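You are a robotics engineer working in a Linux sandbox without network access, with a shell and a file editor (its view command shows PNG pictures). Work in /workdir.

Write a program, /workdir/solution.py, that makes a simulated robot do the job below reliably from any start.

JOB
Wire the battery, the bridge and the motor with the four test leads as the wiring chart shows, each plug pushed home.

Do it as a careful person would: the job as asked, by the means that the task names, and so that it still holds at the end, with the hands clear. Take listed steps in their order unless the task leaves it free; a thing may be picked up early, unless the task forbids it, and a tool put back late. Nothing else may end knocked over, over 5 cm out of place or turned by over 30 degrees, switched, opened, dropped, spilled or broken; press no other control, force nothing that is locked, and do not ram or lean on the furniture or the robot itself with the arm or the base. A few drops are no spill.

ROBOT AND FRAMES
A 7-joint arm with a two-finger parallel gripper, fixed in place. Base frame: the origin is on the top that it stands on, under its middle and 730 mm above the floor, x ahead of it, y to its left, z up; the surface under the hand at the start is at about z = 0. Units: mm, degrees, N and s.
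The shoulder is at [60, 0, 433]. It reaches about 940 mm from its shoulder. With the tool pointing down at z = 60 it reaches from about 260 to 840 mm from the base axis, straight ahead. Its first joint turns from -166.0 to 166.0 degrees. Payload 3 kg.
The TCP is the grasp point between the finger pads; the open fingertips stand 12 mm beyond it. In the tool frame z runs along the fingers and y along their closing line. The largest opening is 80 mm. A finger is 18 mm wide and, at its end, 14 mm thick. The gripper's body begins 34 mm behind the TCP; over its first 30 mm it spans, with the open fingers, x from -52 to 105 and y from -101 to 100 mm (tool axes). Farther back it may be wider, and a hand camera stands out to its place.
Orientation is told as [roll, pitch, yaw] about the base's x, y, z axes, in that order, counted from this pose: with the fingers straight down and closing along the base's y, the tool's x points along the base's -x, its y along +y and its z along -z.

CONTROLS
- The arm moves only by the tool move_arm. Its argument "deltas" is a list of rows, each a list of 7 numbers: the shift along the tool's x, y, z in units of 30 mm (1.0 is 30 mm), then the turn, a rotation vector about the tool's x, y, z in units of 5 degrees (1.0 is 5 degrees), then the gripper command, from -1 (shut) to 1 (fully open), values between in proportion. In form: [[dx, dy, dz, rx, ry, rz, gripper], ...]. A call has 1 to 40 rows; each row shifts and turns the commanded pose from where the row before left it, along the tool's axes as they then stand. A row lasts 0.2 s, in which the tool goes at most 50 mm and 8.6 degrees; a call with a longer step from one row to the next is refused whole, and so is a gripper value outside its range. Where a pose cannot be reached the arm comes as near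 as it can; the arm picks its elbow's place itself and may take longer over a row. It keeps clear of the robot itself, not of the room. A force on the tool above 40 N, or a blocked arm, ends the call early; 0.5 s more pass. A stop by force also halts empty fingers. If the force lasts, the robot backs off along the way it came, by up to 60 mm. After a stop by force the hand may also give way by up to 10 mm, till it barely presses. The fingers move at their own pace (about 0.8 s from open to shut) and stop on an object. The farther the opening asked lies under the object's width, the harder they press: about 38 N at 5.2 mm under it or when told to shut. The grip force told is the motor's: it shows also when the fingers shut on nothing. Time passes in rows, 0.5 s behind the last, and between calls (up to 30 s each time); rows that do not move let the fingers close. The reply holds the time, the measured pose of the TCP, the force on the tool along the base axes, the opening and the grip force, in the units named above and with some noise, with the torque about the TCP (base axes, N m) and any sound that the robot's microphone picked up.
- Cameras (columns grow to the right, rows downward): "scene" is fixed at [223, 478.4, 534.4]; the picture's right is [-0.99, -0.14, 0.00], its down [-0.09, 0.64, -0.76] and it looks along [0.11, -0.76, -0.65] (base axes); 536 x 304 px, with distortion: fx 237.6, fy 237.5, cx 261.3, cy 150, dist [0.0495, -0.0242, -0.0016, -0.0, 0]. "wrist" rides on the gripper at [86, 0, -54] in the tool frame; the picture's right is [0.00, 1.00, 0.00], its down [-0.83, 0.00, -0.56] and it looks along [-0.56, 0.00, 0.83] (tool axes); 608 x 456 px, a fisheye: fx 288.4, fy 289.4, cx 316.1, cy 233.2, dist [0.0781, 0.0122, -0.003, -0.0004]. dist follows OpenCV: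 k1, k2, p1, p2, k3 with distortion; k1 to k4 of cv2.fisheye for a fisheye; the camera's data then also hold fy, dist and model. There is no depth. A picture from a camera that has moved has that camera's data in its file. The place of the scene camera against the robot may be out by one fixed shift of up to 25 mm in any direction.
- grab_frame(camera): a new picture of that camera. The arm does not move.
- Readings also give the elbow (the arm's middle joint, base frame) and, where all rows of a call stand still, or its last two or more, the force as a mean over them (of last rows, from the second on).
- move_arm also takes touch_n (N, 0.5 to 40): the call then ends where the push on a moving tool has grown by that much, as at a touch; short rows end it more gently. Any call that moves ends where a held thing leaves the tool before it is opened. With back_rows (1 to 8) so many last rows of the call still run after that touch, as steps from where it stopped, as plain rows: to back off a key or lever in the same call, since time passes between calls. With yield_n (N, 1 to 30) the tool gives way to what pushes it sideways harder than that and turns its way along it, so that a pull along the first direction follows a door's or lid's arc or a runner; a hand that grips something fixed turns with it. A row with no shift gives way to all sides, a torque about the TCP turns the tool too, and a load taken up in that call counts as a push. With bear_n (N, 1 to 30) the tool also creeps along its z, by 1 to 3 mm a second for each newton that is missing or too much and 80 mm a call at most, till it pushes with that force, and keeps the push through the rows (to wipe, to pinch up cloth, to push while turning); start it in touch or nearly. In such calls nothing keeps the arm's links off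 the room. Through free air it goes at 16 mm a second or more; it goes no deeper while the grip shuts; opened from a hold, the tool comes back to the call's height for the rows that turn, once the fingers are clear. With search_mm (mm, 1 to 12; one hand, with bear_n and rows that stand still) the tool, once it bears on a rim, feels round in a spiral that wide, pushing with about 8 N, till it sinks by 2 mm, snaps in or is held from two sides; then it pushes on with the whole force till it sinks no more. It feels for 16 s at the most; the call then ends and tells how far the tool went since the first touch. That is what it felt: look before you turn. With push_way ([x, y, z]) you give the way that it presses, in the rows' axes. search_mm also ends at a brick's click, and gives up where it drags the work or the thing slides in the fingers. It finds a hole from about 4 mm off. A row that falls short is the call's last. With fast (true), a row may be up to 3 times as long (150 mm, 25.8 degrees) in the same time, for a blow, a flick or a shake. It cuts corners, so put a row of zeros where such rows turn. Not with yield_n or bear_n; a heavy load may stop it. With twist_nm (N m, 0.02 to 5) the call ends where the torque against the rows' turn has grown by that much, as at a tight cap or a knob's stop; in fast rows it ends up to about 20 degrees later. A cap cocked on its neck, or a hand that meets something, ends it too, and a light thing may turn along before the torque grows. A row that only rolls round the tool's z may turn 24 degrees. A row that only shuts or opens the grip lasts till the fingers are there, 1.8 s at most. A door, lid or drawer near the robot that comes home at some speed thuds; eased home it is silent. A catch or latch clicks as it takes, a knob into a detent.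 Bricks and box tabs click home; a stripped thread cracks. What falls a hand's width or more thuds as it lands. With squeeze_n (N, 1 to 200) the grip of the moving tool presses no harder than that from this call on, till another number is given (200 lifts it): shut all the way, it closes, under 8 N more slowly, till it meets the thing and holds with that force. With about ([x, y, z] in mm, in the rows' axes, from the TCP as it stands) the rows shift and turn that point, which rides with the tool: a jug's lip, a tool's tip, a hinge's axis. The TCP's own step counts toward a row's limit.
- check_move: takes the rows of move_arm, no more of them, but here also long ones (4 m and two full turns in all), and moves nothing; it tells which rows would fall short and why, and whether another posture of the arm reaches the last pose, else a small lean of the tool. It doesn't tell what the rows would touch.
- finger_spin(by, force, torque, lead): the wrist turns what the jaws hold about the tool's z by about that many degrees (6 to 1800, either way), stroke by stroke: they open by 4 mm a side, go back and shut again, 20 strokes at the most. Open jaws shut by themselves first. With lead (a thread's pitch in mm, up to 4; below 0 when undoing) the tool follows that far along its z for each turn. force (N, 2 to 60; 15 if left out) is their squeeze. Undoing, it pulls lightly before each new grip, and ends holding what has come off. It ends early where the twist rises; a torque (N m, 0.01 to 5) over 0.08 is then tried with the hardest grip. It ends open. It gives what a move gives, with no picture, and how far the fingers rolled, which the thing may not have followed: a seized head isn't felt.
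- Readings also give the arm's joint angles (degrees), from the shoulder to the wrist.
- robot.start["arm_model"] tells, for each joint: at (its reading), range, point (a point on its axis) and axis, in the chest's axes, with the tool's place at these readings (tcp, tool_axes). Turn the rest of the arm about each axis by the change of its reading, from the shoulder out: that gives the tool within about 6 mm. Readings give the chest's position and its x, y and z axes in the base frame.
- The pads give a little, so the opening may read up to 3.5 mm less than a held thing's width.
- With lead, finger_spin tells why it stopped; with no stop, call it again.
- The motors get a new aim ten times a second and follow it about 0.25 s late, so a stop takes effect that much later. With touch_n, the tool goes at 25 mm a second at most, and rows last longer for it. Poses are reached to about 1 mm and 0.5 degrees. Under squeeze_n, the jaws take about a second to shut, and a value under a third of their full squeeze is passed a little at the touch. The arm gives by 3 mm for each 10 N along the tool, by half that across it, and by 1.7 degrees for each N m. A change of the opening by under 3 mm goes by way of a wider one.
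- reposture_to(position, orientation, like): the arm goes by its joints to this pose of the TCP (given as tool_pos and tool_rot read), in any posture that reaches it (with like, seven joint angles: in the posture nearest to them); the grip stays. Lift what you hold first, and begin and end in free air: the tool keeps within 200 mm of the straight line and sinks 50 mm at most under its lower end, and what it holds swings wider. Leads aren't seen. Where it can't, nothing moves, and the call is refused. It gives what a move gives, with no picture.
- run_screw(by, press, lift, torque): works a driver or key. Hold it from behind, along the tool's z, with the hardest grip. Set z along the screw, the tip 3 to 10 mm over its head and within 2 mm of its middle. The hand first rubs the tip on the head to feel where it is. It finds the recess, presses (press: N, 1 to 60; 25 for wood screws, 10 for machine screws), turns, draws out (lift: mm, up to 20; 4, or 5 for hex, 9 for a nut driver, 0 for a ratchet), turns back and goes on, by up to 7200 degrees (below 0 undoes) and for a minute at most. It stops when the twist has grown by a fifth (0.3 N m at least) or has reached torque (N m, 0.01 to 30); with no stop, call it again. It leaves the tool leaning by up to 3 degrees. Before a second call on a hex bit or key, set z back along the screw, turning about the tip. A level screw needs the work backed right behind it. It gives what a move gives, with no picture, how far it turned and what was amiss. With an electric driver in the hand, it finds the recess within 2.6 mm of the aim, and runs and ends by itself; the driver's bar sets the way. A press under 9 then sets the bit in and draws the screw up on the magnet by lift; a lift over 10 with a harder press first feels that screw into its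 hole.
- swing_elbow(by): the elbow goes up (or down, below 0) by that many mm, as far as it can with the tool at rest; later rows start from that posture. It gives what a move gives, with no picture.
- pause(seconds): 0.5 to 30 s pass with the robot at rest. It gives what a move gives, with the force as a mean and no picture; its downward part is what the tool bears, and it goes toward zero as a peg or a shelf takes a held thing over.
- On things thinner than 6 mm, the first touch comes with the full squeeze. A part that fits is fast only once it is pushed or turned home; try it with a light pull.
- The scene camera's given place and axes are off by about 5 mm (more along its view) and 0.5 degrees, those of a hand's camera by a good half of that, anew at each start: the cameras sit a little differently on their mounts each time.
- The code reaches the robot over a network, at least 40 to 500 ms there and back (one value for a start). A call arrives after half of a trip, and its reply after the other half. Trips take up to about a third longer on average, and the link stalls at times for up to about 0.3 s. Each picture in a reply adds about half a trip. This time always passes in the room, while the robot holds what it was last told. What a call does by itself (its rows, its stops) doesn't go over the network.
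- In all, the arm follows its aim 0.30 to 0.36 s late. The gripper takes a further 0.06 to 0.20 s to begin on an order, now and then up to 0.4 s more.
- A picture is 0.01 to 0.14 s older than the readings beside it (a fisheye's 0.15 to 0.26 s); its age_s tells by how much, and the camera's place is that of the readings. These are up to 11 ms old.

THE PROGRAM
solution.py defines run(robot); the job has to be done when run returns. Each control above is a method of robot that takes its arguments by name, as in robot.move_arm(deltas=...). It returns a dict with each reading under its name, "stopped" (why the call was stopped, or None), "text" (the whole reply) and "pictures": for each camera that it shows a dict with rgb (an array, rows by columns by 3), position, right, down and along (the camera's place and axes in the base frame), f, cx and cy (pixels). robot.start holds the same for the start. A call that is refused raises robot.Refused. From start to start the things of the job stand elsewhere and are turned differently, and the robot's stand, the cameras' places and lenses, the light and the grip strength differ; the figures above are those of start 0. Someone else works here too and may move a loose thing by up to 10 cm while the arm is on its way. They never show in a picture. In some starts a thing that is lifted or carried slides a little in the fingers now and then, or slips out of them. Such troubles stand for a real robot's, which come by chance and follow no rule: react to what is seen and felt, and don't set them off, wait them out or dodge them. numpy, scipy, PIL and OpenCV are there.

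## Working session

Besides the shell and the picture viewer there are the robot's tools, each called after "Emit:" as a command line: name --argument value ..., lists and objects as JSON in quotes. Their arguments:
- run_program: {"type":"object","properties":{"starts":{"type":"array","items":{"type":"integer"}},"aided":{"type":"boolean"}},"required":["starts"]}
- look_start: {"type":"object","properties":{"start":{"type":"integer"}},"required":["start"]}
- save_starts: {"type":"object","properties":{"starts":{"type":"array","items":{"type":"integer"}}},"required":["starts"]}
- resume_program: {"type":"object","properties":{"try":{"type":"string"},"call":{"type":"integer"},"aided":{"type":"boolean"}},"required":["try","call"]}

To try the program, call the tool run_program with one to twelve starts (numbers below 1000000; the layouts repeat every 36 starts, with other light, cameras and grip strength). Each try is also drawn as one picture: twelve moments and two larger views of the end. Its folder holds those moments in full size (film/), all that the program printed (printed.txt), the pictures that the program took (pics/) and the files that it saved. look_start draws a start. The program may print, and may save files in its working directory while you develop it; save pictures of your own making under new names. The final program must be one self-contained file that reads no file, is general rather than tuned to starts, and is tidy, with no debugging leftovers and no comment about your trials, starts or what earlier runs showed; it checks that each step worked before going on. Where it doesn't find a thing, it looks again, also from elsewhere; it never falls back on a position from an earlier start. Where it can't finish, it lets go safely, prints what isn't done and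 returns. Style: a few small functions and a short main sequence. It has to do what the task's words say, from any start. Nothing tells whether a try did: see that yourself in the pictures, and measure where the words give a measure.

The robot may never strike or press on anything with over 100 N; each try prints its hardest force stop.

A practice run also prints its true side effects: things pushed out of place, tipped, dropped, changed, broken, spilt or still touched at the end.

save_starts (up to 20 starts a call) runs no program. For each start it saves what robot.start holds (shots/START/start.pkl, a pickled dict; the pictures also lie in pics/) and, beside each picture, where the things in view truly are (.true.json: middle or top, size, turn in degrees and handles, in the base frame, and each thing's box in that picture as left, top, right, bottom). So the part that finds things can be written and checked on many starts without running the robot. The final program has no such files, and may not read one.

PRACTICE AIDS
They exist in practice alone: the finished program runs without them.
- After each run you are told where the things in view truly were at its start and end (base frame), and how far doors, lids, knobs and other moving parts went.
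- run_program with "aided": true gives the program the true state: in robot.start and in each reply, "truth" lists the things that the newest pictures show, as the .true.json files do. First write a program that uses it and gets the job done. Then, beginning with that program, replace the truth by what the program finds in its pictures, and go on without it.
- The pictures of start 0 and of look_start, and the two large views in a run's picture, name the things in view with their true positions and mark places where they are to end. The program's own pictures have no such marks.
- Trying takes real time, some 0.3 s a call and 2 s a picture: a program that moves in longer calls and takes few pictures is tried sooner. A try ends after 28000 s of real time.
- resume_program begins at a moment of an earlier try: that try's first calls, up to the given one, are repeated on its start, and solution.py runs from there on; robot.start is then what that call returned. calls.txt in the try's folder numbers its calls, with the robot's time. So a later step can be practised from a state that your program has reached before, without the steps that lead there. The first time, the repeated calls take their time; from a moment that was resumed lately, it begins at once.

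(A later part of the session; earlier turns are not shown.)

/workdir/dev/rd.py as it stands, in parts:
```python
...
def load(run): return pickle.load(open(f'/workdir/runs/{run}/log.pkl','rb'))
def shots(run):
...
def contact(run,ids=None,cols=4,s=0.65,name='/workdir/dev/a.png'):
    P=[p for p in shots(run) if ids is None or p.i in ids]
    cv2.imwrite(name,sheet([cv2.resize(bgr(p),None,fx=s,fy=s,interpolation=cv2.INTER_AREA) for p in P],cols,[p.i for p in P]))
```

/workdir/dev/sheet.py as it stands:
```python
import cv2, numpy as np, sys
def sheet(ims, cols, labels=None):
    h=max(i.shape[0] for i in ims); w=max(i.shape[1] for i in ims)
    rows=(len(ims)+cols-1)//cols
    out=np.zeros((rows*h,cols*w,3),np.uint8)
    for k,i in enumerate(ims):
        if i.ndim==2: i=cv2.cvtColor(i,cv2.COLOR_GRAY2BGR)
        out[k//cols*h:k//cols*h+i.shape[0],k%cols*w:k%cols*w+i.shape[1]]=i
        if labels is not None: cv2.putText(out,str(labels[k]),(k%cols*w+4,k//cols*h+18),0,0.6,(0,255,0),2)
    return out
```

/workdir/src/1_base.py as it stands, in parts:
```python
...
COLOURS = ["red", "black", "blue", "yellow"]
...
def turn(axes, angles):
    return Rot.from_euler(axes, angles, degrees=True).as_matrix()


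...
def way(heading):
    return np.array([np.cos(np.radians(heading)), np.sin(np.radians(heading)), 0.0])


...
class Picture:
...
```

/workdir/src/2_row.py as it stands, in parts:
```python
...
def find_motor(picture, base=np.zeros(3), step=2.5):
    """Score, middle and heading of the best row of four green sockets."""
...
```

```bash
cd /workdir; cat src/2_row.py src/3_bench.py
```

```text
def patch(centre, half, step):
    x, y = np.meshgrid(*[np.arange(-half, half + step / 2, step)] * 2, indexing="ij")
    return centre + np.stack([x, y, 0 * x], -1)


def peaks(score, points, least, most=40):
    at = np.argwhere((score == ndimage.maximum_filter(score, 7)) & (score > least))
    return points[tuple(at[np.argsort(-score[tuple(at.T)])][:most].T)]


def find_motor(picture, base=np.zeros(3), step=2.5):
    """Score, middle and heading of the best row of four green sockets."""
    points = patch(base + TOP * UP, 1000, step)
    view = picture.sample(points)
    r, g, b = np.moveaxis(cv2.GaussianBlur(view, (0, 0), 4 / step) - cv2.GaussianBlur(view, (0, 0), 12 / step), -1, 0)
    green = np.minimum(np.minimum(g - r, 2 * (g - b)), -r)
    ways = np.array([way(h) * scale for h in np.arange(0, 360, 1.5) for scale in (0.94, 1, 1.06)])
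    best = (0.0, None, None)
    for first in peaks(green, points, 0.03):
        row = first + ways[:, None] * np.arange(7)[:, None] * PITCH / 2
        v = ndimage.map_coordinates(green, np.moveaxis((row - points[0, 0])[..., :2] / step, -1, 0), order=1)
        score = v[:, ::2].min(1) - v[:, 1::2].max(1).clip(0)
        k = score.argmax()
        if score[k] > best[0]:
            best = (score[k], row[k, 3], heading_of(ways[k] * np.sign(np.cross(ways[k], first - base)[2])))
    return best


def find_sockets(picture, motor, heading, step=1.5):
    """Rough places of the ten sockets, from the battery's +12 V to the motor's COMMON."""
    along = way(heading)
    points = patch(motor - 300 * along, 400, step)
    view = picture.sample(points)
    r, g, b = np.moveaxis(cv2.GaussianBlur(view, (0, 0), 4 / step) - cv2.GaussianBlur(view, (0, 0), 12 / step), -1, 0)
    dark = -(r + g + b) / 3 - 2 * np.abs(r - g)
    pairs = []
    for red in peaks(np.minimum(r - g, -b), points, 0.04):
        x, y, _ = turn("z", -heading) @ (red - motor)
        v = ndimage.map_coordinates(dark, ((red + np.outer([0.5, 1, 1.5], along * PITCH) - points[0, 0])[:, :2] / step).T, order=1)
        if abs(y) < 30 and x < -150 and v[1] - max(v[0], v[2], 0) > 0.03:
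            pairs.append((x, red))
    if len(pairs) != 2:
        raise Trouble("the battery's and the bridge's sockets were not found")
    (_, battery), (_, bridge) = sorted(pairs, key=lambda pair: pair[0])
    return np.array([first + along * PITCH * k for first, n in ((battery, 2), (bridge, 4), (motor - 1.5 * PITCH * along, 4)) for k in range(n)])


def spot_socket(picture, guess, white, reach, step=0.4):
    """The pixel of a socket's middle: its coloured collar, or the dark hole of a white one."""
    points = patch(guess, reach + 13, step)
    grey = picture.sample(points).mean(-1)
    radius, soft = (2.2, 1.2) if white else (8.5, 1.2)
    offsets = patch(np.zeros(3), 12, step)
    r = np.linalg.norm(offsets, axis=-1) + 1e-9
    edge = (r - radius) * np.exp(-((r - radius) / soft) ** 2 / 2) / np.maximum(r, 1)
    sector = (np.arctan2(offsets[..., 1], offsets[..., 0]) // (np.pi / 3)).astype(int)
    parts = []
    for k in range(-3, 3):
        outer, inner = (edge * (sector == k)).clip(0), (-edge * (sector == k)).clip(0)
        parts.append(cv2.filter2D(grey, -1, (outer / outer.sum() - inner / inner.sum()).astype(np.float32)))
    score = np.where(np.abs(points - guess).max(-1) <= reach, np.mean(parts, 0), 0)
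    i, j = np.unravel_index(score.argmax(), score.shape)
    if np.min(parts, 0)[i, j] < max(0.03, 0.45 * score[i, j]) or score[i - 1:i + 2, j - 1:j + 2].min() == 0:
        return None
    shift = [(a - c) / (2 * (a - 2 * b + c)) for a, b, c in (score[i - 1:i + 2, j], score[i, j - 1:j + 2])]
    return picture.project(points[i, j] + step * np.array([*shift, 0]))


def calibrate(pictures, sockets):
    """Fit the sockets' places and the hand camera's mounting to all pictures at once."""
    x = np.r_[np.zeros(6), sockets[:, :2].ravel(), TOP, TOP]
    white = np.isin(np.arange(10), (4, 5))

    def places(x):
        return np.c_[x[6:26].reshape(10, 2), np.where(white, x[27], x[26])]

    def misses(x):
        fitted = np.array([picture.remount(x[:6]).project(places(x)) for picture in pictures])
        gaps = np.linalg.norm(np.diff(places(x)[:, :2], axis=0), axis=1)[[0, 2, 3, 4, 6, 7, 8]]
        return np.r_[np.concatenate([(fitted[n, k] - uv) / 0.3 for n, k, uv in seen]), x[:3] / 4, x[3:6] / 0.4, (gaps - PITCH) / 0.2, (x[26:] - TOP) / 5]

    for reach in (12, 3):
        seen = [(n, k, spot_socket(picture.remount(x[:6]), place, white[k], reach))
                for n, picture in enumerate(pictures) for k, place in enumerate(places(x))
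                if np.linalg.norm(place - picture.position) < (330 if white[k] else 420)]
        seen = [sight for sight in seen if sight[2] is not None]
        fit = least_squares(misses, x, loss="cauchy", f_scale=2)
        x = fit.x
    if len(seen) < 20 or np.median(np.abs(fit.fun)) > 2:
        raise Trouble("the sockets were not seen clearly")
    return x[:6], places(x)


def glimpse_motor(hand):
    """Find the motor's sockets in the start pictures, or else by looking around."""
    score, motor, heading = max((find_motor(Picture(data)) for data in hand.robot.start["pictures"].values()), key=lambda found: found[0])
    hand.move(hand.p * [1, 1, 0] + 380 * UP, step=25)
    if hand.reply["elbow"][0] < -100:
        hand.swing(np.array(OVER_THE_MAST))
    bearing = heading_of(hand.p)
    for swing in (0, -35, -70, 35, -105):
        if score > 0.1:
            break
        hand.travel(330 * way(bearing + swing) + 400 * UP, facing(bearing + swing + 180, -15))
        score, motor, heading = find_motor(hand.look())
    if score <= 0.1:
        raise Trouble("the motor's sockets were not found")
    return motor, heading


def find_bench(hand):
    """Measure the sockets, calibrate the hand camera on them and take the bench's frame."""
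    hand.reframe(*glimpse_motor(hand))
    pictures = []
    for x, y, heading, lean, distance in ((-240, -60, -90, 15, 350), (-300, -40, 0, 0, 260), (-240, 0, -90, -20, 230),
                                          (-240, -100, -90, 34, 230), (-180, -40, 180, 0, 260)):
        pictures.append(hand.look_from([x, y, TOP] - facing(heading, lean) @ SIGHT * distance, heading, lean))
    _, motor, heading = find_motor(pictures[0], base=-hand.origin @ hand.frame)
    hand.mount, sockets = calibrate(pictures, find_sockets(pictures[0], motor, heading))
    sockets = sockets @ hand.frame.T + hand.origin
    hand.reframe(sockets[0], heading_of(sockets[-1] - sockets[0]))
    return Bench((sockets - hand.origin) @ hand.frame, -hand.origin @ hand.frame)


class Bench:
    """What stands and lies on the bench."""

    def __init__(self, sockets, base):
        self.sockets, self.base = dict(zip(SOCKETS, sockets)), base
        self.boxes = [(sockets[first, 0] - 26, sockets[last, 0] + 26) for first, last in ((0, 1), (2, 5), (6, 9))]
        self.seated, self.plugs, self.views = set(), [], []

    def height(self, points):
        """How high the fixed things and the seated plugs reach under these points, with a margin."""
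        x, y = points[..., 0], points[..., 1]
        height = np.maximum((y > 55) * (2 * (y - 55) + TOP), (np.hypot(x - self.base[0], y - self.base[1]) < 250) * 110)
        for left, right in self.boxes:
            height = np.maximum(height, ((x > left - 3) & (x < right + 3) & (np.abs(y) < 41)) * (TOP + 1))
            height = np.maximum(height, ((np.abs(x - (left + right) / 2) < 12) & (np.abs(y) < 60)) * 6)
        for name in self.seated:
            height = np.maximum(height, (np.hypot(x - self.sockets[name][0], y) < 13) * 84)
        return height

    def is_clear(self, p, R, opening, wanted=None):
        """Whether the hand fits there without touching a fixed thing or another plug."""
        points = p + np.concatenate(hand_blocks(opening)) @ R.T
        low = points[points[:, 2] < 60]
        for plug in self.plugs:
            if wanted is None or gap(plug.centre, wanted.centre) > 10:
                nearest = plug.centre + np.outer(((low - plug.centre) @ plug.axis).clip(-12, 12), plug.axis)
                if ((gap(low[:, :2], nearest[:, :2]) < 8) & (low[:, 2] < nearest[:, 2] + 6)).any():
                    return False
        return (points[:, 2] > self.height(points)).all()

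    def clutter(self, centre, heading, along, across):
        """The share of a rectangle's grid that the surveys show covered by leads."""
        points = centre + np.stack(np.meshgrid(along, across, [0.0]), -1)[:, :, 0] @ turn("z", heading).T
        return np.mean([view.lookup(view.leads, points).mean() for view in self.views])
```

```bash
cd /workdir; cat src/4_see.py src/5_act.py
```

```text
def hand_mask(picture):
    """The pixels that show the hand itself or the lens's dark corners."""
    mask = (cv2.blur(picture.rgb.max(-1), (5, 5)) < 1).astype(np.uint8)
    for block in hand_blocks(picture.opening)[:7]:
        uv = picture.project(picture.tcp + block @ picture.tool.T)
        if np.ptp(block[:, 1]) < 100:
            cv2.fillConvexPoly(mask, cv2.convexHull(uv.astype(np.int32)), 1)
        else:
            edge = uv[(block[:, 0] == block[:, 0].max()) & (block[:, 2] == block[:, 2].max())]
            cv2.fillPoly(mask, [np.r_[edge, [[2000, 2000], [-2000, 2000]]].astype(np.int32)], 1)
    return cv2.dilate(mask, np.ones((5, 5), np.uint8)) > 0


def tint(picture, distance):
    """Add to the picture how much each pixel looks like each lead's plastic, and where the hand hides the view."""
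    log = np.log(picture.rgb + 12)
    r, g, b = np.moveaxis(cv2.GaussianBlur(log, (0, 0), 0.7) - np.median(log[20:280:4, 100:500:4], (0, 1)), -1, 0)
    size = int(28 * picture.data["f"] / distance) | 1
    dark = cv2.morphologyEx((r + g + b) / 3, cv2.MORPH_BLACKHAT, cv2.getStructuringElement(cv2.MORPH_ELLIPSE, (size, size)))
    red, blue, yellow = (r - g - 0.6 * np.abs(g - b)) / 0.5, (b - r) / 0.45, (g - b - 0.6 * np.abs(r - g)) / 0.45
    black = dark / 0.55 - 1.5 * np.maximum(np.maximum(red, blue), yellow).clip(0)
    picture.hidden = hand_mask(picture).astype(np.float32)
    picture.tints = {colour: (1.25 * value - 0.25).clip(0, 1).astype(np.float32) * (1 - picture.hidden)
                     for colour, value in zip(COLOURS, (red, black, blue, yellow))}
    picture.leads = np.max(list(picture.tints.values()), 0)
    return picture


def likeness(views, colour, centres, axes):
    """How well plugs with these middles and axes would explain the views; 1 is a perfect match."""
    s, t = (v.ravel() for v in np.meshgrid(np.arange(-31.0, 28, 2), np.arange(-12.0, 12.1, 1.5)))
    shape = np.maximum(np.minimum(6.5 - np.abs(t), 15.5 - np.abs(s)), np.where(s < 0, np.where(s > -25, 3.3, 2) - np.abs(t), -9))
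    weight = np.tanh(shape / 1.5) * np.exp(-shape.clip(None, 0) ** 2 / 50)
    weight = np.where(weight > 0, weight / weight.clip(0).sum(), -weight / weight.clip(None, 0).sum())
    scores = []
    for view in views:
        across = np.cross(axes, centres - view.position)
        across /= np.linalg.norm(across, axis=-1, keepdims=True)
        points = centres[:, None] + s[:, None] * axes[:, None] + t[:, None] * across[:, None]
        scores.append((view.lookup(view.tints[colour], points) + 0.6 * view.lookup(view.hidden, points, 1) * (weight > 0)) @ weight)
    return np.mean(scores, 0)


def fit_plug(views, colour, centres, axes, spread):
    """Refine the best of these guesses; spread is how far to search along x, y, z and in the axis's x, y, z."""
    random = np.random.default_rng(0)
    for shrink in (1, 1, 0.6, 0.6, 0.35, 0.35, 0.2, 0.1, 0):
        axes = axes / np.linalg.norm(axes, axis=1, keepdims=True)
        score = likeness(views, colour, centres, axes)
        best = (score - 0.04 * np.abs(axes[:, 2]) * (spread[5] > 0)).argmax()
        plug = Plug(colour, centres[best], axes[best], score[best])
        steps = random.normal(size=(50, 6)) * (random.random((50, 6)) < 0.6) * spread * shrink
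        steps[0] = 0
        centres, axes = np.maximum(plug.centre + steps[:, :3], [-np.inf, -np.inf, min(6, plug.centre[2])]), plug.axis + steps[:, 3:]
    return plug


def find_plugs(bench, middle):
    """The loose plugs that both views show, each where the colours of both agree on a thick body."""
    grid = np.array([patch(np.array([middle, -170, z]), 330, 2)[:, 40:-45] for z in range(6, 67, 10)])
    hidden = [np.array([view.lookup(view.hidden, level, 1) for level in grid]) for view in bench.views]
    free = (grid[..., 2] > bench.height(grid) - 20) & (np.minimum(*hidden) < 0.5) & ((np.maximum(*hidden) < 0.5) | (grid[..., 2] < 10))
    ways = np.array([way(heading) + rise * UP for heading in range(0, 360, 15) for rise in (0, -0.6, 0.6)] + [-UP + [0.1, 0, 0]])
    plugs = []
    for colour in COLOURS:
        both = np.min([np.array([view.lookup(view.tints[colour], level) for level in grid]) + gaps for view, gaps in zip(bench.views, hidden)], 0)
        thick = ndimage.gaussian_filter(both, (0, 2, 2)) * free
        found = []
        for point in peaks(thick, grid, 0.4, 8):
            guesses = ways if point[2] > 10 else ways[:-1:3]
            plug = fit_plug(bench.views, colour, np.tile(point, (len(guesses), 1)), guesses, [3, 3, 3, 0.15, 0.15, 0.15])
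            found.append(max(plug, fit_plug(bench.views, colour, plug.centre[None], -plug.axis[None], [2, 2, 1, 0.1, 0.1, 0.1]), key=lambda p: p.score))
        taken = [socket + rise * UP for socket in bench.sockets.values() for rise in (0, 15)]
        room = 2 - sum(WIRING[name] == colour for name in bench.seated)
        for plug in sorted(found, key=lambda p: -p.score):
            if plug.score > 0.45 and room > 0 and gap(np.array(taken), plug.centre).min() > 11:
                plugs.append(plug)
                taken.append(plug.centre)
                room -= 1
    return plugs


def survey(hand, bench, middle):
    """Look at the bench around this x from two sides."""
    lenses = sorted([((middle - 90, -270, 340), 8), ((middle + 90, -140, 340), 28)], key=lambda view: abs(view[0][0] - hand.p[0]))
    bench.views = [tint(hand.look_from(np.array(lens), -90, lean), 340) for lens, lean in lenses]
    bench.plugs = find_plugs(bench, middle)


def look_closely(hand, plug):
    """The plug's place as a picture from close by shows it."""
    picture = hand.look()
    return refit(tint(picture, gap(picture.position, plug.centre)), plug)


def refit(picture, plug):
    centres = np.repeat(patch(plug.centre, 16, 4).reshape(-1, 3), 24, 0)
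    axes = np.tile([turn("z", angle) @ plug.axis for angle in range(0, 360, 15)], (len(centres) // 24, 1))
    seen = fit_plug([picture], plug.colour, centres, axes, [2, 2, 0, 0.1, 0.1, 0])
    if seen.score < 0.5:
        raise Trouble(f"the {plug.colour} plug is not where it was")
    return seen


def leaning_grip(plug):
    heading = heading_of(plug.axis)
    return plug.centre * [1, 1, 0] - 8 * way(heading) + 16.5 * UP, facing(heading, 45)


def pick_cost(hand, bench, plug, wanted):
    """How awkward the leaning grip is on a plug that lies so; infinite where it cannot be taken."""
    p, R = leaning_grip(plug)
    if plug.centre[2] > 10 or abs(plug.axis[2]) > 0.2 or plug.axis[1] > 0.35 or not bench.is_clear(p, R, 26, wanted):
        return np.inf
    strain = hand.posture(p, R)[1]
    return strain if strain < 3.5 else np.inf


def lies_free(bench, plug):
    return bench.clutter(plug.centre * [1, 1, 0], heading_of(plug.axis), np.arange(-14, 15, 2), np.r_[-26:-11:2, 12:27:2]) < 0.04


def free_place(hand, bench, plug, socket):
    """A clear place in front of the socket where the plug would lie ready for the leaning grip."""
    anchors = [bench.sockets[name] for name in bench.seated if WIRING[name] == plug.colour]
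    options = []
    for dx, y, heading in product(range(-200, 201, 20), range(-150, -271, -20), range(-130, -49, 20)):
        centre = np.array([bench.sockets[socket][0] + dx, y, 6.0])
        if all(gap(centre - 25 * way(heading), anchor) < LEAD_REACH for anchor in anchors):
            clutter = bench.clutter(centre, heading, np.arange(-45, 40, 3), np.arange(-33, 34, 3))
            cost = 100 * clutter + gap(centre, bench.sockets[socket]) / 200 + gap(centre, plug.centre) / 300 + abs(heading + 90) / 60
            options.append((cost, Plug(plug.colour, centre, way(heading), 1)))
    for _, place in sorted(options, key=lambda option: option[0]):
        if pick_cost(hand, bench, place, plug) < 2.5:
            return place
    raise Trouble("there is no free place for the plug")


def upright_grip(plug, flip, skew, lean, along):
    R = facing(heading_of(plug.axis) + flip + skew, lean)
    reach = 12 * R[2, 2] - 9 * abs(R[2, 0])
    return plug.centre + along * plug.axis - 8 * R[:, 2] * [1, 1, 0] - (reach + 1.5) * UP, R


def plan_shift(hand, bench, plug, place):
    """The cost and the manner of the best grip from above for laying the plug at its place."""
    options = []
    for manner in product((0, 180), (0, -25, 25), (0, -20, 20, 40), (0, -7, 7)):
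        p, R = upright_grip(plug, *manner)
        clutter = bench.clutter(p * [1, 1, 0] + (plug.centre[2] - 4) * UP, heading_of(R[:, 0]), np.arange(-10, 11, 2), np.r_[-26:-9:2, 10:27:2])
        options.append((8 * clutter + np.abs(manner[1:]) @ [1 / 15, 1 / 20, 1 / 20], manner))
    best = (np.inf, None)
    for cost, manner in sorted(options):
        poses = [upright_grip(end, *manner) for end in (plug, place)]
        if cost < best[0] and all(bench.is_clear(p, R, 26, plug) for p, R in poses):
            (q0, strain0), (q1, strain1) = [hand.posture(p, R) for p, R in poses]
            if cost + (strain0 + strain1) / 2 + abs(q1[6] - q0[6]) / 100 < best[0]:
                best = (cost + (strain0 + strain1) / 2 + abs(q1[6] - q0[6]) / 100, manner)
    return best


def take(hand, bench, plug, grip):
    """Look at the plug from close by, and grip it as grip(plug) says."""
    p, R = grip(plug)
    hand.opening = 26
    hand.travel(p + 90 * UP - 45 * R[:, 2] * [1, 1, 0], R)
    plug = look_closely(hand, bench, plug)
    p, R = grip(plug)
    if not bench.is_clear(p, R, 26, plug):
        raise Trouble("the plug has moved")
    if not hand.move(p + 25 * UP, R) or (not hand.move(p, step=2.5, touch_n=5) and hand.p[2] > p[2] + 3.5):
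        raise Trouble("something is in the fingers' way")
    hand.grip(0)
    if not 8 < hand.width < 13:
        raise Trouble("the fingers did not close on the plug")
    return plug


def lift(hand):
    hand.move(hand.aim[0] + (120 - hand.p[2]) * UP)
    if hand.width < 8:
        raise Trouble("the plug slipped out")


def lay_down(hand, p, R, axis):
    """Bring the held plug down pin first, so that its lead trails behind it, and let go."""
    hand.travel(p * [1, 1, 0] - 45 * axis + 120 * UP, R)
    hand.move(p - 45 * axis + 50 * UP)
    hand.move(p - 8 * axis + 14 * UP)
    hand.move(p + UP, step=2.5, touch_n=4)
    hand.grip(26)
    hand.move(hand.aim[0] + 90 * UP)


def make_ready(hand, bench, colour, socket):
    """A plug of this colour that lies ready for the leaning grip; one is laid so if need be."""
    plugs = [plug for plug in bench.plugs if plug.colour == colour]
    if not plugs:
        raise Trouble(f"no loose {colour} plug was seen")
    for plug in plugs:
        if lies_free(bench, plug) and pick_cost(hand, bench, plug, plug) < np.inf:
            return plug
    places = [free_place(hand, bench, plug, socket) for plug in plugs]
    (cost, manner), plug, place = min(((plan_shift(hand, bench, *pair), *pair) for pair in zip(plugs, places)), key=lambda plan: plan[0][0])
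    say('shift', np.round(plug.centre), round(heading_of(plug.axis)), '->', place.centre, round(heading_of(place.axis)), manner, cost)
    if manner is None:
        raise Trouble(f"no {colour} plug can be reached")
    take(hand, bench, plug, lambda seen: upright_grip(seen, *manner))
    hand.look()
    lift(hand)
    lay_down(hand, *upright_grip(place, *manner), place.axis)
    bench.plugs = [other for other in bench.plugs if other is not plug]
    return place


def plug_in(hand, bench, socket, held):
    """Push the held plug home; held is the middle of its body in the tool's axes."""
    seat = bench.sockets[socket] + 15 * UP
    options = [(hand.posture(seat - R @ held, R)[1] + abs(heading + 90) / 40, heading) for heading in range(-130, -49, 10)
               for R in [facing(heading, -45)] if bench.is_clear(seat - R @ held - 4 * UP, R, 20)]
    R = facing(min(options, default=(0, -90))[1], -45)
    p = seat - R @ held
    hand.travel(p + 75 * UP - 45 * R[:, 2] * [1, 1, 0], R)
    hand.move(p + 60 * UP)
    hand.move(p + 24 * UP, step=8)
    hand.look()
    if hand.width < 8:
        raise Trouble("the plug slipped out")
    hand.heard = ""
    hand.move(p - 8 * UP, step=1, touch_n=18)
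    say('insert', socket, 'depth', round(hand.p[2] - p[2], 1), hand.heard)
    if "snap" not in hand.heard:
        hand.send([[0, 0, 0, 0, 0, 0, -1]] * 5, bear_n=20, search_mm=6, push_way=(-UP @ R).tolist())
        say('search', round(hand.p[2] - p[2], 1), hand.heard, hand.reply['text'])
    hand.look()
    if "snap" not in hand.heard:
        raise Trouble("the plug did not go home")
    hand.grip(22)
    bench.seated.add(socket)
    hand.move(hand.p - 50 * R[:, 2], step=8)
    hand.move(hand.aim[0] + 60 * UP)


def wire(hand, bench, socket):
    colour = WIRING[socket]
    survey(hand, bench, 150 if colour in ("red", "black") else 370)
    plug = take(hand, bench, make_ready(hand, bench, colour, socket), leaning_grip)
    held = (plug.centre * [1, 1, 0] + 6 * UP - hand.p) @ hand.R * [1, 0, 1]
    say('held', held)
    hand.look()
    lift(hand)
    plug_in(hand, bench, socket, held)


def let_go(hand, bench, socket):
    """Lay a plug that is still held on the bench, and raise the open hand."""
    if hand.opening == 0 and hand.width > 8 and hand.p[2] > 30:
        hand.move(hand.p * [1, 1, 0] + 130 * UP)
        place = free_place(hand, bench, Plug(WIRING[socket], hand.p, UP, 1), socket)
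        lay_down(hand, *leaning_grip(place), place.axis)
    hand.grip(26)
    hand.move(hand.p * [1, 1, 0] + max(150, hand.p[2]) * UP)


def run(robot):
    hand = Hand(robot)
    bench = find_bench(hand)
    fails = 0
    for socket in WIRING:
        for attempt in range(3):
            try:
                say('==', socket)
                wire(hand, bench, socket)
                break
            except Trouble as trouble:
                say('TROUBLE', trouble)
                fails += 1
                let_go(hand, bench, socket)
        if fails > 5:
            break
    survey(hand, bench, 150)
    survey(hand, bench, 370)
    print(len(bench.seated), fails)
```

```bash
cd /workdir; cat src/stub.py dev/wrap.py dev/rd.py dev/tp.py; ls runs 2>/dev/null | tail -30
```

```text
_look = Hand.look
def _look2(hand):
    picture = _look(hand)
    truth = hand.robot.log[-1][2].get('truth') or []
    picture.true = [Plug(t['name'].split()[0], (np.array(t['centre']) - hand.origin) @ hand.frame - 2 * way(t['yaw'] + 90) @ hand.frame, way(t['yaw'] + 90) @ hand.frame, t['tilt']) for t in truth if 'plug' in t['name']]
    hand.robot.log[-1][1].update(origin=hand.origin, frame=hand.frame, mount=hand.mount)
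    return picture
Hand.look = _look2
def find_plugs(bench):
    out = []
    for view in bench.views:
        for t in view.true:
            if t.score > 30 and all(gap(t.centre, o.centre) > 3 for o in out):
                out.append(t)
    say('plugs', *[f"{t.colour[:3]}{np.round(t.centre).astype(int)}{heading_of(t.axis):.0f}/{t.score}" for t in out])
    
    ROBOT[0].log[-1][1].update(sockets=np.array(list(bench.sockets.values())), seated=set(bench.seated))
    return out
def look_closely(hand, bench, plug):
    seen = [t for t in hand.look().true if t.colour == plug.colour and gap(t.centre, plug.centre) < 25]
    if not seen:
        raise Trouble("the plug is not where it was")
    t = min(seen, key=lambda t: gap(t.centre, plug.centre))
    say('close', np.round(t.centre - plug.centre, 1), round(wrap(heading_of(t.axis) - heading_of(plug.axis))), t.score)
    return t
def wrap(a): return (a + 180) % 360 - 180
ROBOT = []
_run0 = run
def run(robot):
    ROBOT[:] = [robot]
    _run0(robot)


import pickle as _pk, time as _tm
class _Rec:
    def __init__(s, r): s.r=r; s.start=r.start; s.Refused=r.Refused; s.log=[('start',{},r.start)]; s.f=open('trace.txt','w'); s.t=_tm.time()
    def say(s,*a): print(*a,file=s.f,flush=True)
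    def __getattr__(s,n):
        def call(**k):
            try: r=getattr(s.r,n)(**k)
            except s.Refused as e:
                s.say(n,'REFUSED',e); raise
            s.log.append((n,k,r))
            o={a:b for a,b in k.items() if a not in('deltas','position','orientation','like')}
            if 'tool_pos' in r: s.say(f"{len(s.log)-1} {r['clock']} {n[:4]}{len(k.get('deltas',[])) or ''} {o or ''} {r['tool_pos']} {r['tool_rot']} F{r['wrist_force']} w{r['width']}/{r['gripper_force']:.0f} q{np.round(r['joint angles']).astype(int).tolist()} {(r['stopped'] or '')[:70]}".replace(', ',','), {a:b for a,b in r.items() if a not in s.start and 'joints allow' not in a and 'stops so' not in a} or '')
            else: s.say(len(s.log)-1,n,o or '',r['text'][:150])
            return r
        return call
_run=run
def run(robot):
    global say
    r=_Rec(robot); say=r.say
    try: _run(r)
    finally:
        r.say('real',_tm.time()-r.t)
        _pk.dump(r.log,open('log.pkl','wb'))
import pickle, sys, numpy as np, cv2
sys.path.insert(0,'/workdir/dev')
from sheet import sheet
import glob
def lib():
    import types
    m=types.ModuleType('lib'); m.say=lambda *a:None
    exec(''.join(open(f).read() for f in sorted(glob.glob('/workdir/src/[0-9]_*.py'))),m.__dict__)
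    return m
L=lib(); globals().update({k:v for k,v in L.__dict__.items() if not k.startswith('__')})
def load(run): return pickle.load(open(f'/workdir/runs/{run}/log.pkl','rb'))
def shots(run):
    out=[]; log=load(run); info=[k for n,k,r in log if 'sockets' in k]
    for i,(n,k,r) in enumerate(log):
        if 'tool_pos' in r: last=r
        if n=='grab_frame' and 'wrist' in r['pictures'] and 'frame' in k:
            o,F=k['origin'],k['frame']; d=dict(r['pictures']['wrist']); d['position']=d['position']-o
            d.update({key:d[key]@F for key in ('position','right','down','along')})
            p=Picture(d,F.T@turn('xyz',last['tool_rot'])@DOWN,k['mount'],(last['tool_pos']-o)@F,last['width']); p.i=i; p.k=k; p.run=run
            p.true=[Plug(t['name'].split()[0],(np.array(t['centre'])-o)@F-2*way(t['yaw']+90)@F,way(t['yaw']+90)@F,t['tilt']) for t in r.get('truth') or [] if 'plug' in t['name']]
            p.truth=r.get('truth'); out.append(p)
    return out
def bgr(p,g=0.75): return (255*(p.rgb[...,::-1]/255)**g).astype(np.uint8)
def contact(run,ids=None,cols=4,s=0.65,name='/workdir/dev/a.png'):
    P=[p for p in shots(run) if ids is None or p.i in ids]
    cv2.imwrite(name,sheet([cv2.resize(bgr(p),None,fx=s,fy=s,interpolation=cv2.INTER_AREA) for p in P],cols,[p.i for p in P]))
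from rd import *
import time
np.set_printoptions(suppress=True,linewidth=200,precision=1)
def surveys(run):
    P=shots(run)
    for a,b in zip(P,P[1:]):
        if 'sockets' in b.k:
            S=b.k['sockets']; bench=Bench(S,-b.k['origin']@b.k['frame']); bench.seated=b.k['seated']
            bench.views=[tint(a,340),tint(b,340)]
            yield bench,(a.position[0]+b.position[0])/2
def draw(v,plugs):
    im=bgr(v).copy()
    for p in plugs:
        u=v.project(np.array([p.centre,p.centre+p.axis*40])); cv2.line(im,tuple(u[0].round().astype(int).tolist()),tuple(u[1].round().astype(int).tolist()),(0,255,0),1); cv2.putText(im,f'{p.colour[:3]}{p.score:.2f}',tuple((u[0]+5).astype(int).tolist()),0,.35,(255,255,255))
    return im
def tintim(v):
    t=v.tints; return (255*(t['red'][...,None]*[0,0,1]+t['blue'][...,None]*[1,.3,0]+t['yellow'][...,None]*[0,1,1]+t['black'][...,None]*[1,1,1]+v.hidden[...,None]*.3).clip(0,1)).astype(np.uint8)
def compare(bench,plugs,mid,quiet=False):
    T=[]
    for v in bench.views:
        for t in v.true:
            if all(gap(t.centre,o.centre)>3 for o in T): T.append(t)
    out=[]; used=set()
    for t in T:
        if t.score<20 and abs(t.centre[2]-54)<4: continue
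        c=[p for p in plugs if p.colour==t.colour and gap(p.centre,t.centre)<15]
        if not c:
            if abs(t.centre[0]-mid)<250: out.append(f'MISS {t.colour} {t.centre} tilt{t.score}')
            continue
        p=min(c,key=lambda p:gap(p.centre,t.centre)); used.add(id(p)); d=(heading_of(p.axis)-heading_of(t.axis)+180)%360-180
        e=p.centre-t.centre-(4*t.axis if abs(d)>90 else 0); e=turn('z',-heading_of(p.axis))@e; dd=(d+90)%180-90
        if not quiet or abs(t.centre[0]-mid)<250 and (np.abs(e).max()>3 or abs(dd)>8 or p.score<.6): out.append(f'{t.colour[:3]} {t.centre.round()} {p.score:.2f} e{e} d{d:.0f} tilt{np.degrees(np.arcsin(p.axis[2])):.0f}/{90-t.score}')
    out+=[f'FALSE {p.colour} {p.centre} {p.score:.2f}' for p in plugs if id(p) not in used]
    return out
if __name__=='__main__':
    ims=[]
    for run in sys.argv[1:]:
        for k,(bench,mid) in enumerate(surveys(run)):
            if k not in (0,2,4,9): continue
            t=time.time(); plugs=find_plugs(bench,mid); print(run,bench.views[0].i,round(time.time()-t,1),*compare(bench,plugs,mid),sep='\n   ')
            if k in(2,9): ims+=[draw(bench.views[0],plugs),tintim(bench.views[0]),tintim(bench.views[1])]
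    cv2.imwrite('a.png',sheet(ims,3))
002_start1
004_start9
005_start14
006_start13
006_start2
006_start29
006_start35
006_start5
006_start7
007_start2
007_start7
007_start9
008_start6
009_start0
009_start19
009_start7
010_start17
010_start35
010_start7
011_start2
011_start7
012_start22
012_start35
012_start7
013_start17
013_start22
013_start35
013_start7
```

View /workdir/start0/pics/000_scene.png

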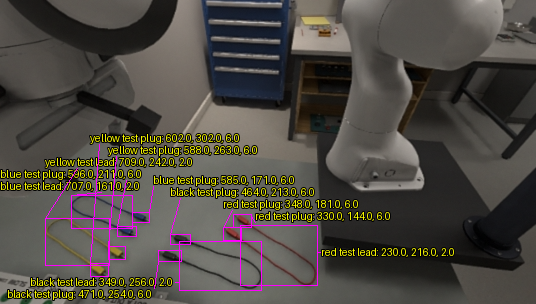

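```bash
cd /workdir; ls runs/009_start0 runs/009_start0/film | head -40; ls shots | head -50; cat runs/009_start0/printed.txt | head -30
```

```text
runs/009_start0:
calls.txt
film
film.png
log.pkl
pics
printed.txt
solution.py
trace.txt

runs/009_start0/film:
00_0s.png
01_18s.png
02_40s.png
03_52s.png
04_70s.png
05_88s.png
06_112s.png
07_139s.png
08_171s.png
09_192s.png
10_228s.png
11_267s.png
0
1
10
11
12
13
14
15
16
17
18
19
2
20
21
22
23
24
25
26
27
28
29
3
30
31
32
33
34
35
4
5
6
7
8
9
2 6
```

View /workdir/runs/009_start19/film.png

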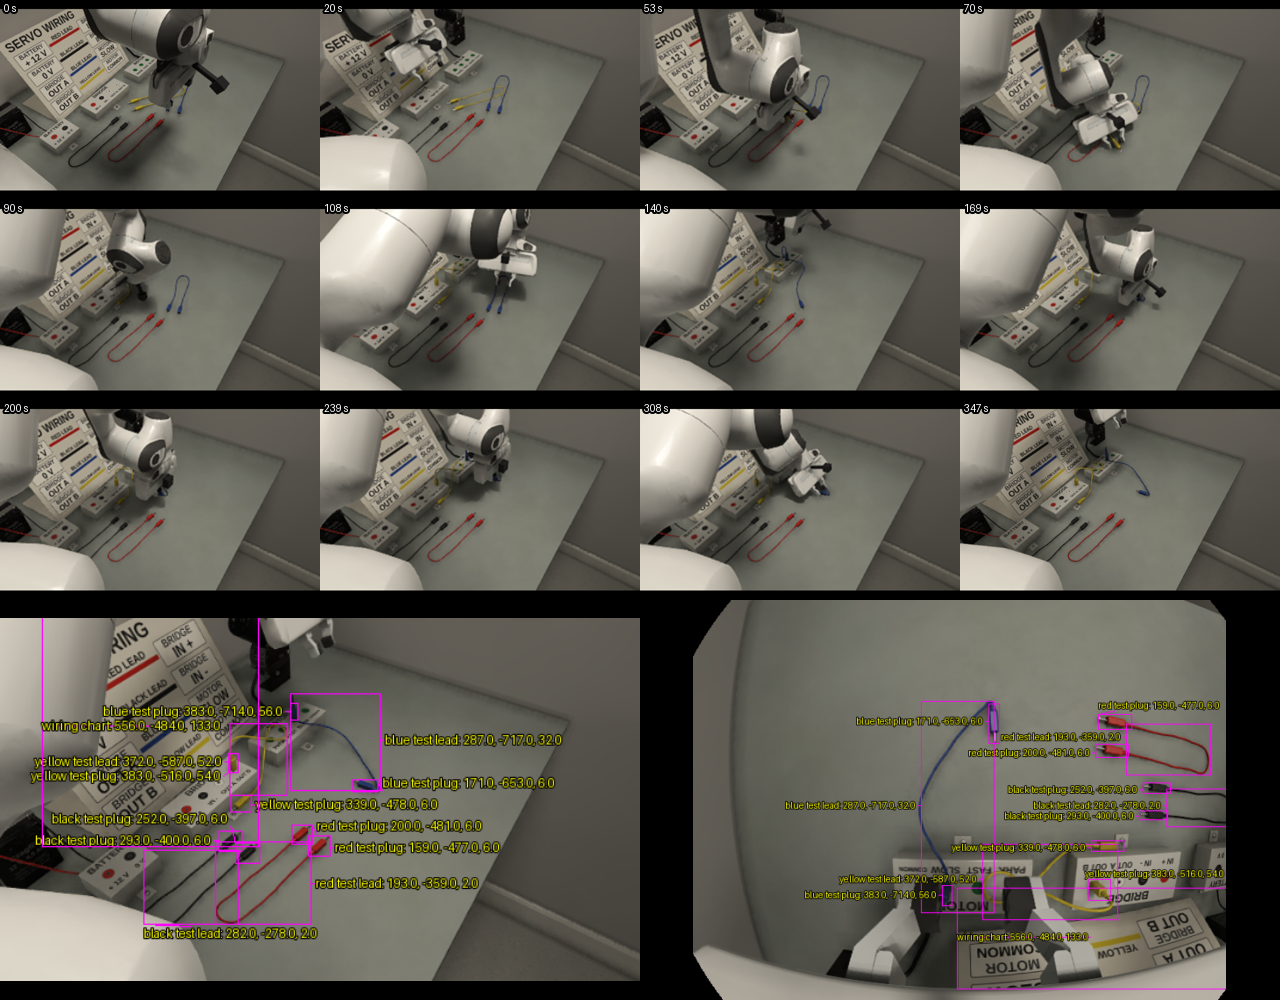

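```bash
cd /workdir/dev; python -c "
from rd import *
P=shots('009_start19'); print([p.i for p in P])
contact('009_start19',[p.i for p in P][:16],cols=4,s=0.7)
"
```

```text
[3, 6, 8, 10, 13, 15, 17, 19, 21, 25, 35, 39, 45, 48, 54, 56, 58, 62, 68, 70, 76, 78, 80, 84, 93, 97, 99, 101, 105, 115, 119, 121, 123, 127, 136, 140, 147, 150, 164, 166, 170, 172, 176, 178, 182, 184, 186, 188]
```

```bash
cd /workdir; ls shots/3 shots/3/pics; python -c "
import json
for f in ('scene','wrist'):
  d=json.load(open(f'shots/3/pics/000_{f}.true.json')); print(str(d)[:900])
"; cat dev/base.py | head -40; cat dev/m2.py | head -30
```

```text
shots/3:
pics
start.pkl

shots/3/pics:
000_scene.json
000_scene.png
000_scene.true.json
000_wrist.json
000_wrist.png
000_wrist.true.json
{'time_s': 0.0, 'things': [{'name': 'red test lead', 'centre': [287.0, -102.0, 2.0], 'corners': [[216.0, -63.0, 2.0], [347.0, -180.0, 6.0], [373.0, -148.0, 6.0], [235.0, -37.0, 2.0]], 'top_z': 6.0, 'box': [150, 235, 210, 280]}, {'name': 'red test plug', 'centre': [366.0, -196.0, 6.0], 'size': [12.0, 12.0, 54.0], 'yaw': -130.0, 'tilt': 90, 'foot_top_z': [0.0, 12.0], 'box': [209, 232, 231, 245]}, {'name': 'red test plug', 'centre': [393.0, -164.0, 6.0], 'size': [12.0, 12.0, 54.0], 'yaw': -130.0, 'tilt': 90, 'foot_top_z': [0.0, 12.0], 'box': [193, 225, 214, 237]}, {'name': 'black test lead', 'centre': [333.0, 23.0, 2.0], 'corners': [[375.0, -66.0, 6.0], [408.0, -40.0, 6.0], [302.0, 96.0, 2.0], [275.0, 80.0, 2.0]], 'top_z': 6.0, 'box': [72, 228, 148, 253]}, {'name': 'black test plug', 'centre': [391.0, -85.0, 6.0], 'size': [12.0, 12.0, 54.0], 'yaw': -142.0, 'tilt': 90, 'foot_top_z': [0.0, 12
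{'time_s': 0.0, 'things': [{'name': 'red test lead', 'centre': [287.0, -102.0, 2.0], 'corners': [[216.0, -63.0, 2.0], [347.0, -180.0, 6.0], [373.0, -148.0, 6.0], [235.0, -37.0, 2.0]], 'top_z': 6.0, 'box': [337, -132, 529, 31]}, {'name': 'red test plug', 'centre': [366.0, -196.0, 6.0], 'size': [12.0, 12.0, 54.0], 'yaw': -130.0, 'tilt': 90, 'foot_top_z': [0.0, 12.0], 'box': [312, -26, 350, 17]}, {'name': 'red test plug', 'centre': [393.0, -164.0, 6.0], 'size': [12.0, 12.0, 54.0], 'yaw': -130.0, 'tilt': 90, 'foot_top_z': [0.0, 12.0], 'box': [340, 0, 382, 44]}, {'name': 'black test lead', 'centre': [333.0, 23.0, 2.0], 'corners': [[375.0, -66.0, 6.0], [408.0, -40.0, 6.0], [302.0, 96.0, 2.0], [275.0, 80.0, 2.0]], 'top_z': 6.0, 'box': [428, -80, 608, 83]}, {'name': 'black test plug', 'centre': [391.0, -85.0, 6.0], 'size': [12.0, 12.0, 54.0], 'yaw': -142.0, 'tilt': 90, 'foot_top_z': [0.0, 12.0],
import numpy as np, cv2, pickle
from scipy.spatial.transform import Rotation as Rot
DOWN=np.diag([-1.,1,-1])
def rot_of(r): return Rot.from_euler('xyz',r,degrees=True).as_matrix()@DOWN
def pose(r): return np.array(r['tool_pos'],float), rot_of(r['tool_rot'])
def frame(yaw,lean=0):
    """tool x points along heading yaw; lean>0: fingers lean toward tool x (camera side up)"""
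    return Rot.from_euler('z',yaw+180,degrees=True).as_matrix()@DOWN@Rot.from_euler('y',lean,degrees=True).as_matrix()
def rows_between(p0,R0,p1,R1,g,step=30,turn=7):
    rv=Rot.from_matrix(R0.T@R1).as_rotvec(degrees=True)
    n=int(max(1,np.ceil(np.linalg.norm(p1-p0)/step),np.ceil(np.linalg.norm(rv)/turn)))
    out=[];R=R0
    for i in range(n):
        out.append([*(R.T@(p1-p0)/n/30),*(rv/n/5),g]); R=R@Rot.from_rotvec(rv/n,degrees=True).as_matrix()
    return [[float(v) for v in r] for r in out]
class Bot:
    def __init__(s,robot): s.r=robot; s.last=robot.start; s.g=1; s.log=[]
    def note(s,r,tag=''):
        s.last=r; s.log.append((tag,r)); print(tag,r['clock'],r['tool_pos'],r['tool_rot'],'F',r['wrist_force'],'w',r['width'],r['gripper_force'],r['joint angles'],r['stopped'],list(r.get('pictures',{}))); return r
    def go(s,p,R,g=None,step=30,turn=7,tag='go',**kw):
        if g is not None: s.g=g
        p0,R0=pose(s.last)
        rows=rows_between(p0,R0,np.array(p,float),R,s.g,step,turn)
        while rows:
            r=s.note(s.r.move_arm(deltas=rows[:40],**kw),tag); rows=rows[40:]
            if r['stopped']: break
        return r
    def pic(s,cam='wrist'):
        r=s.r.grab_frame(camera=cam); s.log.append(('pic',r)); return r
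    def save(s): pickle.dump(s.log,open('log.pkl','wb'))
from mast import *
from scipy.optimize import minimize
def show(W,n=5):
    W=np.array(W,float); Q=np.concatenate([np.linspace(u,v,n+1)[1:] for u,v in zip(W,W[1:])]); c,t=clear(Q); print(np.c_[Q,a.forward(Q)[2][:,5],t,c].round().astype(int)); print()
A=np.array([35,-45,70,100,42,95,100.]); E=np.array([60,-15,-20,125,0,70,0.]); print(a.forward(A[None])[0])
W0=np.array([[45,-40,62,85,38,55,98],[85,-50,35,80,30,40,80],[80,-40,-10,65,5,45,20]],float)
def path(x):
    W=np.r_[[A],x.reshape(-1,7),[E]]
    return np.concatenate([np.linspace(u,v,7)[1:] for u,v in zip(W,W[1:])])
def cost(x):
    Q=path(x); c,t=clear(Q)
    return (np.clip([45,70,70,150]-c,0,None)**2).sum()+0.5*((x-W0.ravel())**2).sum()
x=minimize(cost,W0.ravel(),method='L-BFGS-B',options=dict(maxiter=30,eps=0.05)).x
W=np.round(x.reshape(-1,7)/5)*5; print(W); show([[11,-45,104,113,50,64,93],A,*W,E])
```

```bash
cd /workdir/dev; cat > lay.py <<'E'
from rd import *
import json
np.set_printoptions(suppress=True,linewidth=200,precision=0)
out={}
for s in range(36):
    st=pickle.load(open(f'../shots/{s}/start.pkl','rb'))
    score,motor,h=max((find_motor(Picture(d)) for d in st['pictures'].values()),key=lambda f:f[0])
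    if score<0.1: print(s,'-'); continue
    F=turn('z',h); o=motor*[1,1,0]-471*way(h)
    T={}
    for f in('scene','wrist'):
        for t in json.load(open(f'../shots/{s}/pics/000_{f}.true.json'))['things']:
            if 'plug' in t['name']: T[tuple(t['centre'])]=(t['name'].split()[0],(np.array(t['centre'])-o)@F,(t['yaw']+90-h+180)%360-180)
    base=-o@F; out[s]=(o,h,list(T.values()))
    print(s,base[:2].round().astype(int),round(h),*[f"{c[:3]}:"+'/'.join(f'{p[0]:.0f},{p[1]:.0f}' for cc,p,a in T.values() if cc==c)+'@'+str([round(a) for cc,p,a in T.values() if cc==c][:1]) for c in COLOURS])
pickle.dump(out,open('lay.pkl','wb'))
E
python lay.py
```

```text
0 [-211 -397] -2 red:115,-245/132,-207@[-24] bla:247,-172/253,-131@[-9] blu:369,-211/379,-171@[168] yel:370,-119/383,-79@[162]
1 [-213 -283] 0 red:291,-260/278,-222@[19] bla:260,-152/248,-112@[14] blu:402,-218/412,-178@[166] yel:416,-130/400,-91@[-157]
2 [-221 -308] -45 red:249,-236/226,-202@[33] bla:107,-146/107,-104@[1] blu:320,-253/342,-217@[148] yel:253,-158/254,-117@[178]
3 [-231 -334] -45 red:166,-214/162,-172@[5] bla:105,-118/111,-77@[-7] blu:317,-244/309,-203@[-170] yel:378,-145/363,-104@[-159]
4 [-212 -352] -92 red:252,-238/265,-198@[-18] bla:126,-155/138,-115@[-18] blu:280,-149/286,-107@[170] yel:381,-156/378,-114@[-176]
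5 [-226 -180] 0 red:189,-253/213,-219@[-36] bla:185,-129/193,-88@[-12] blu:343,-252/363,-215@[151] yel:288,-175/287,-133@[-180]
6 [-198 -392] -2 red:154,-224/172,-185@[-26] bla:153,-125/165,-85@[-18] blu:365,-246/369,-204@[174] yel:272,-164/291,-127@[152]
7 [-223 -407] 45 red:64,-234/61,-192@[1] bla:165,-169/147,-129@[21] blu:401,-262/377,-228@[-146] yel:313,-144/337,-109@[146]
8 [-224 -380] 45 red:127,-231/147,-193@[-19] bla:147,-130/122,-96@[33] blu:315,-221/290,-187@[-143] yel:348,-119/336,-79@[-163]
9 [-213 -243] 0 red:223,-237/236,-197@[-18] bla:154,-159/167,-119@[-18] blu:352,-226/328,-192@[-145] yel:372,-122/352,-86@[-150]
10 [-221 -183] 0 red:250,-260/236,-220@[20] bla:221,-137/204,-99@[24] blu:333,-253/351,-214@[154] yel:389,-128/374,-89@[-160]
11 [-236 -380] 0 red:121,-246/125,-204@[-6] bla:161,-152/182,-115@[-29] blu:365,-222/388,-187@[146] yel:291,-210/305,-170@[161]
12 [-171 -384] -45 red:218,-213/220,-172@[-2] bla:117,-122/121,-80@[-5] blu:378,-213/401,-178@[147] yel:241,-131/225,-92@[-159]
13 [-223 -378] -45 red:190,-259/175,-219@[19] bla:127,-115/112,-76@[21] blu:261,-241/277,-202@[158] yel:237,-152/258,-115@[151]
14 [-223 -283] 0 red:134,-209/108,-176@[37] bla:241,-194/241,-152@[1] blu:336,-258/328,-217@[-170] yel:402,-154/398,-112@[-177]
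15 [-233 -298] -90 red:219,-252/200,-214@[27] bla:142,-130/145,-88@[-4] blu:328,-286/310,-248@[-157] yel:334,-116/356,-80@[155]
16 [-211 -402] -2 red:269,-196/249,-158@[28] bla:89,-136/89,-94@[1] blu:342,-259/349,-217@[170] yel:367,-145/359,-104@[-168]
17 [-228 -384] 45 red:264,-144/252,-103@[17] bla:178,-157/160,-118@[19] blu:342,-249/342,-207@[-179] yel:341,-130/350,-89@[168]
18 [-213 -178] 0 red:167,-234/151,-195@[22] bla:165,-138/144,-101@[28] blu:346,-214/356,-172@[167] yel:308,-103/308,-61@[-179]
19 -
20 [-219 -336] -45 red:152,-209/158,-168@[-7] bla:231,-140/246,-101@[-21] blu:380,-246/380,-204@[-180] yel:387,-148/381,-107@[-172]
21 [-213 -253] -47 red:285,-135/276,-94@[12] bla:174,-143/162,-102@[14] blu:228,-223/229,-181@[180] yel:410,-137/416,-96@[172]
22 [-260 -398] 45 red:216,-260/208,-218@[10] bla:153,-155/175,-120@[-32] blu:303,-241/317,-200@[162] yel:294,-120/313,-82@[153]
23 [-224 -335] 0 red:236,-134/246,-93@[-14] bla:160,-125/156,-83@[4] blu:280,-215/304,-180@[146] yel:408,-124/416,-83@[169]
24 [-218 -285] 0 red:196,-263/203,-221@[-10] bla:128,-113/118,-76@[30] blu:256,-167/264,-126@[168] yel:350,-148/342,-106@[-168]
25 [-220 -331] -45 red:209,-243/242,-204@[-13] bla:274,-158/268,-116@[10] blu:363,-260/365,-218@[178] yel:402,-143/389,-104@[-162]
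26 [-203 -404] -2 red:253,-198/256,-155@[-3] bla:153,-125/147,-83@[8] blu:446,-159/444,-118@[-178] yel:336,-170/332,-128@[-174]
27 [-208 -400] -2 red:292,-182/276,-144@[22] bla:101,-110/100,-68@[2] blu:246,-294/265,-256@[154] yel:375,-142/370,-100@[-174]
28 [-211 -403] 44 red:212,-275/233,-238@[-30] bla:107,-103/85,-69@[28] blu:373,-243/353,-224@[-154] yel:270,-170/268,-128@[-178]
29 [-173 -396] -92 red:212,-217/199,-176@[18] bla:155,-117/157,-75@[-2] blu:277,-266/293,-227@[158] yel:400,-117/406,-75@[170]
30 [-219 -385] 45 red:67,-197/63,-156@[5] bla:146,-141/151,-98@[-7] blu:230,-297/225,-255@[-174] yel:330,-104/350,-68@[150]
31 [-217 -378] 0 red:167,-250/164,-208@[4] bla:253,-160/276,-126@[-34] blu:293,-260/269,-226@[-145] yel:369,-116/373,-74@[173]
32 [-227 -387] 45 red:159,-217/139,-181@[29] bla:211,-153/221,-112@[-14] blu:231,-298/239,-256@[169] yel:330,-173/345,-135@[158]
33 [-208 -364] -47 red:171,-286/191,-248@[-28] bla:176,-179/199,-144@[-34] blu:279,-260/290,-219@[166] yel:405,-129/387,-91@[-154]
34 [-252 -366] -92 red:30,-215/26,-173@[6] bla:139,-147/131,-107@[12] blu:226,-243/206,-207@[-152] yel:295,-179/297,-135@[174]
35 [-216 -402] 44 red:230,-222/248,-184@[-24] bla:151,-130/132,-91@[26] blu:390,-244/376,-205@[-160] yel:346,-94/327,-56@[-154]
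```

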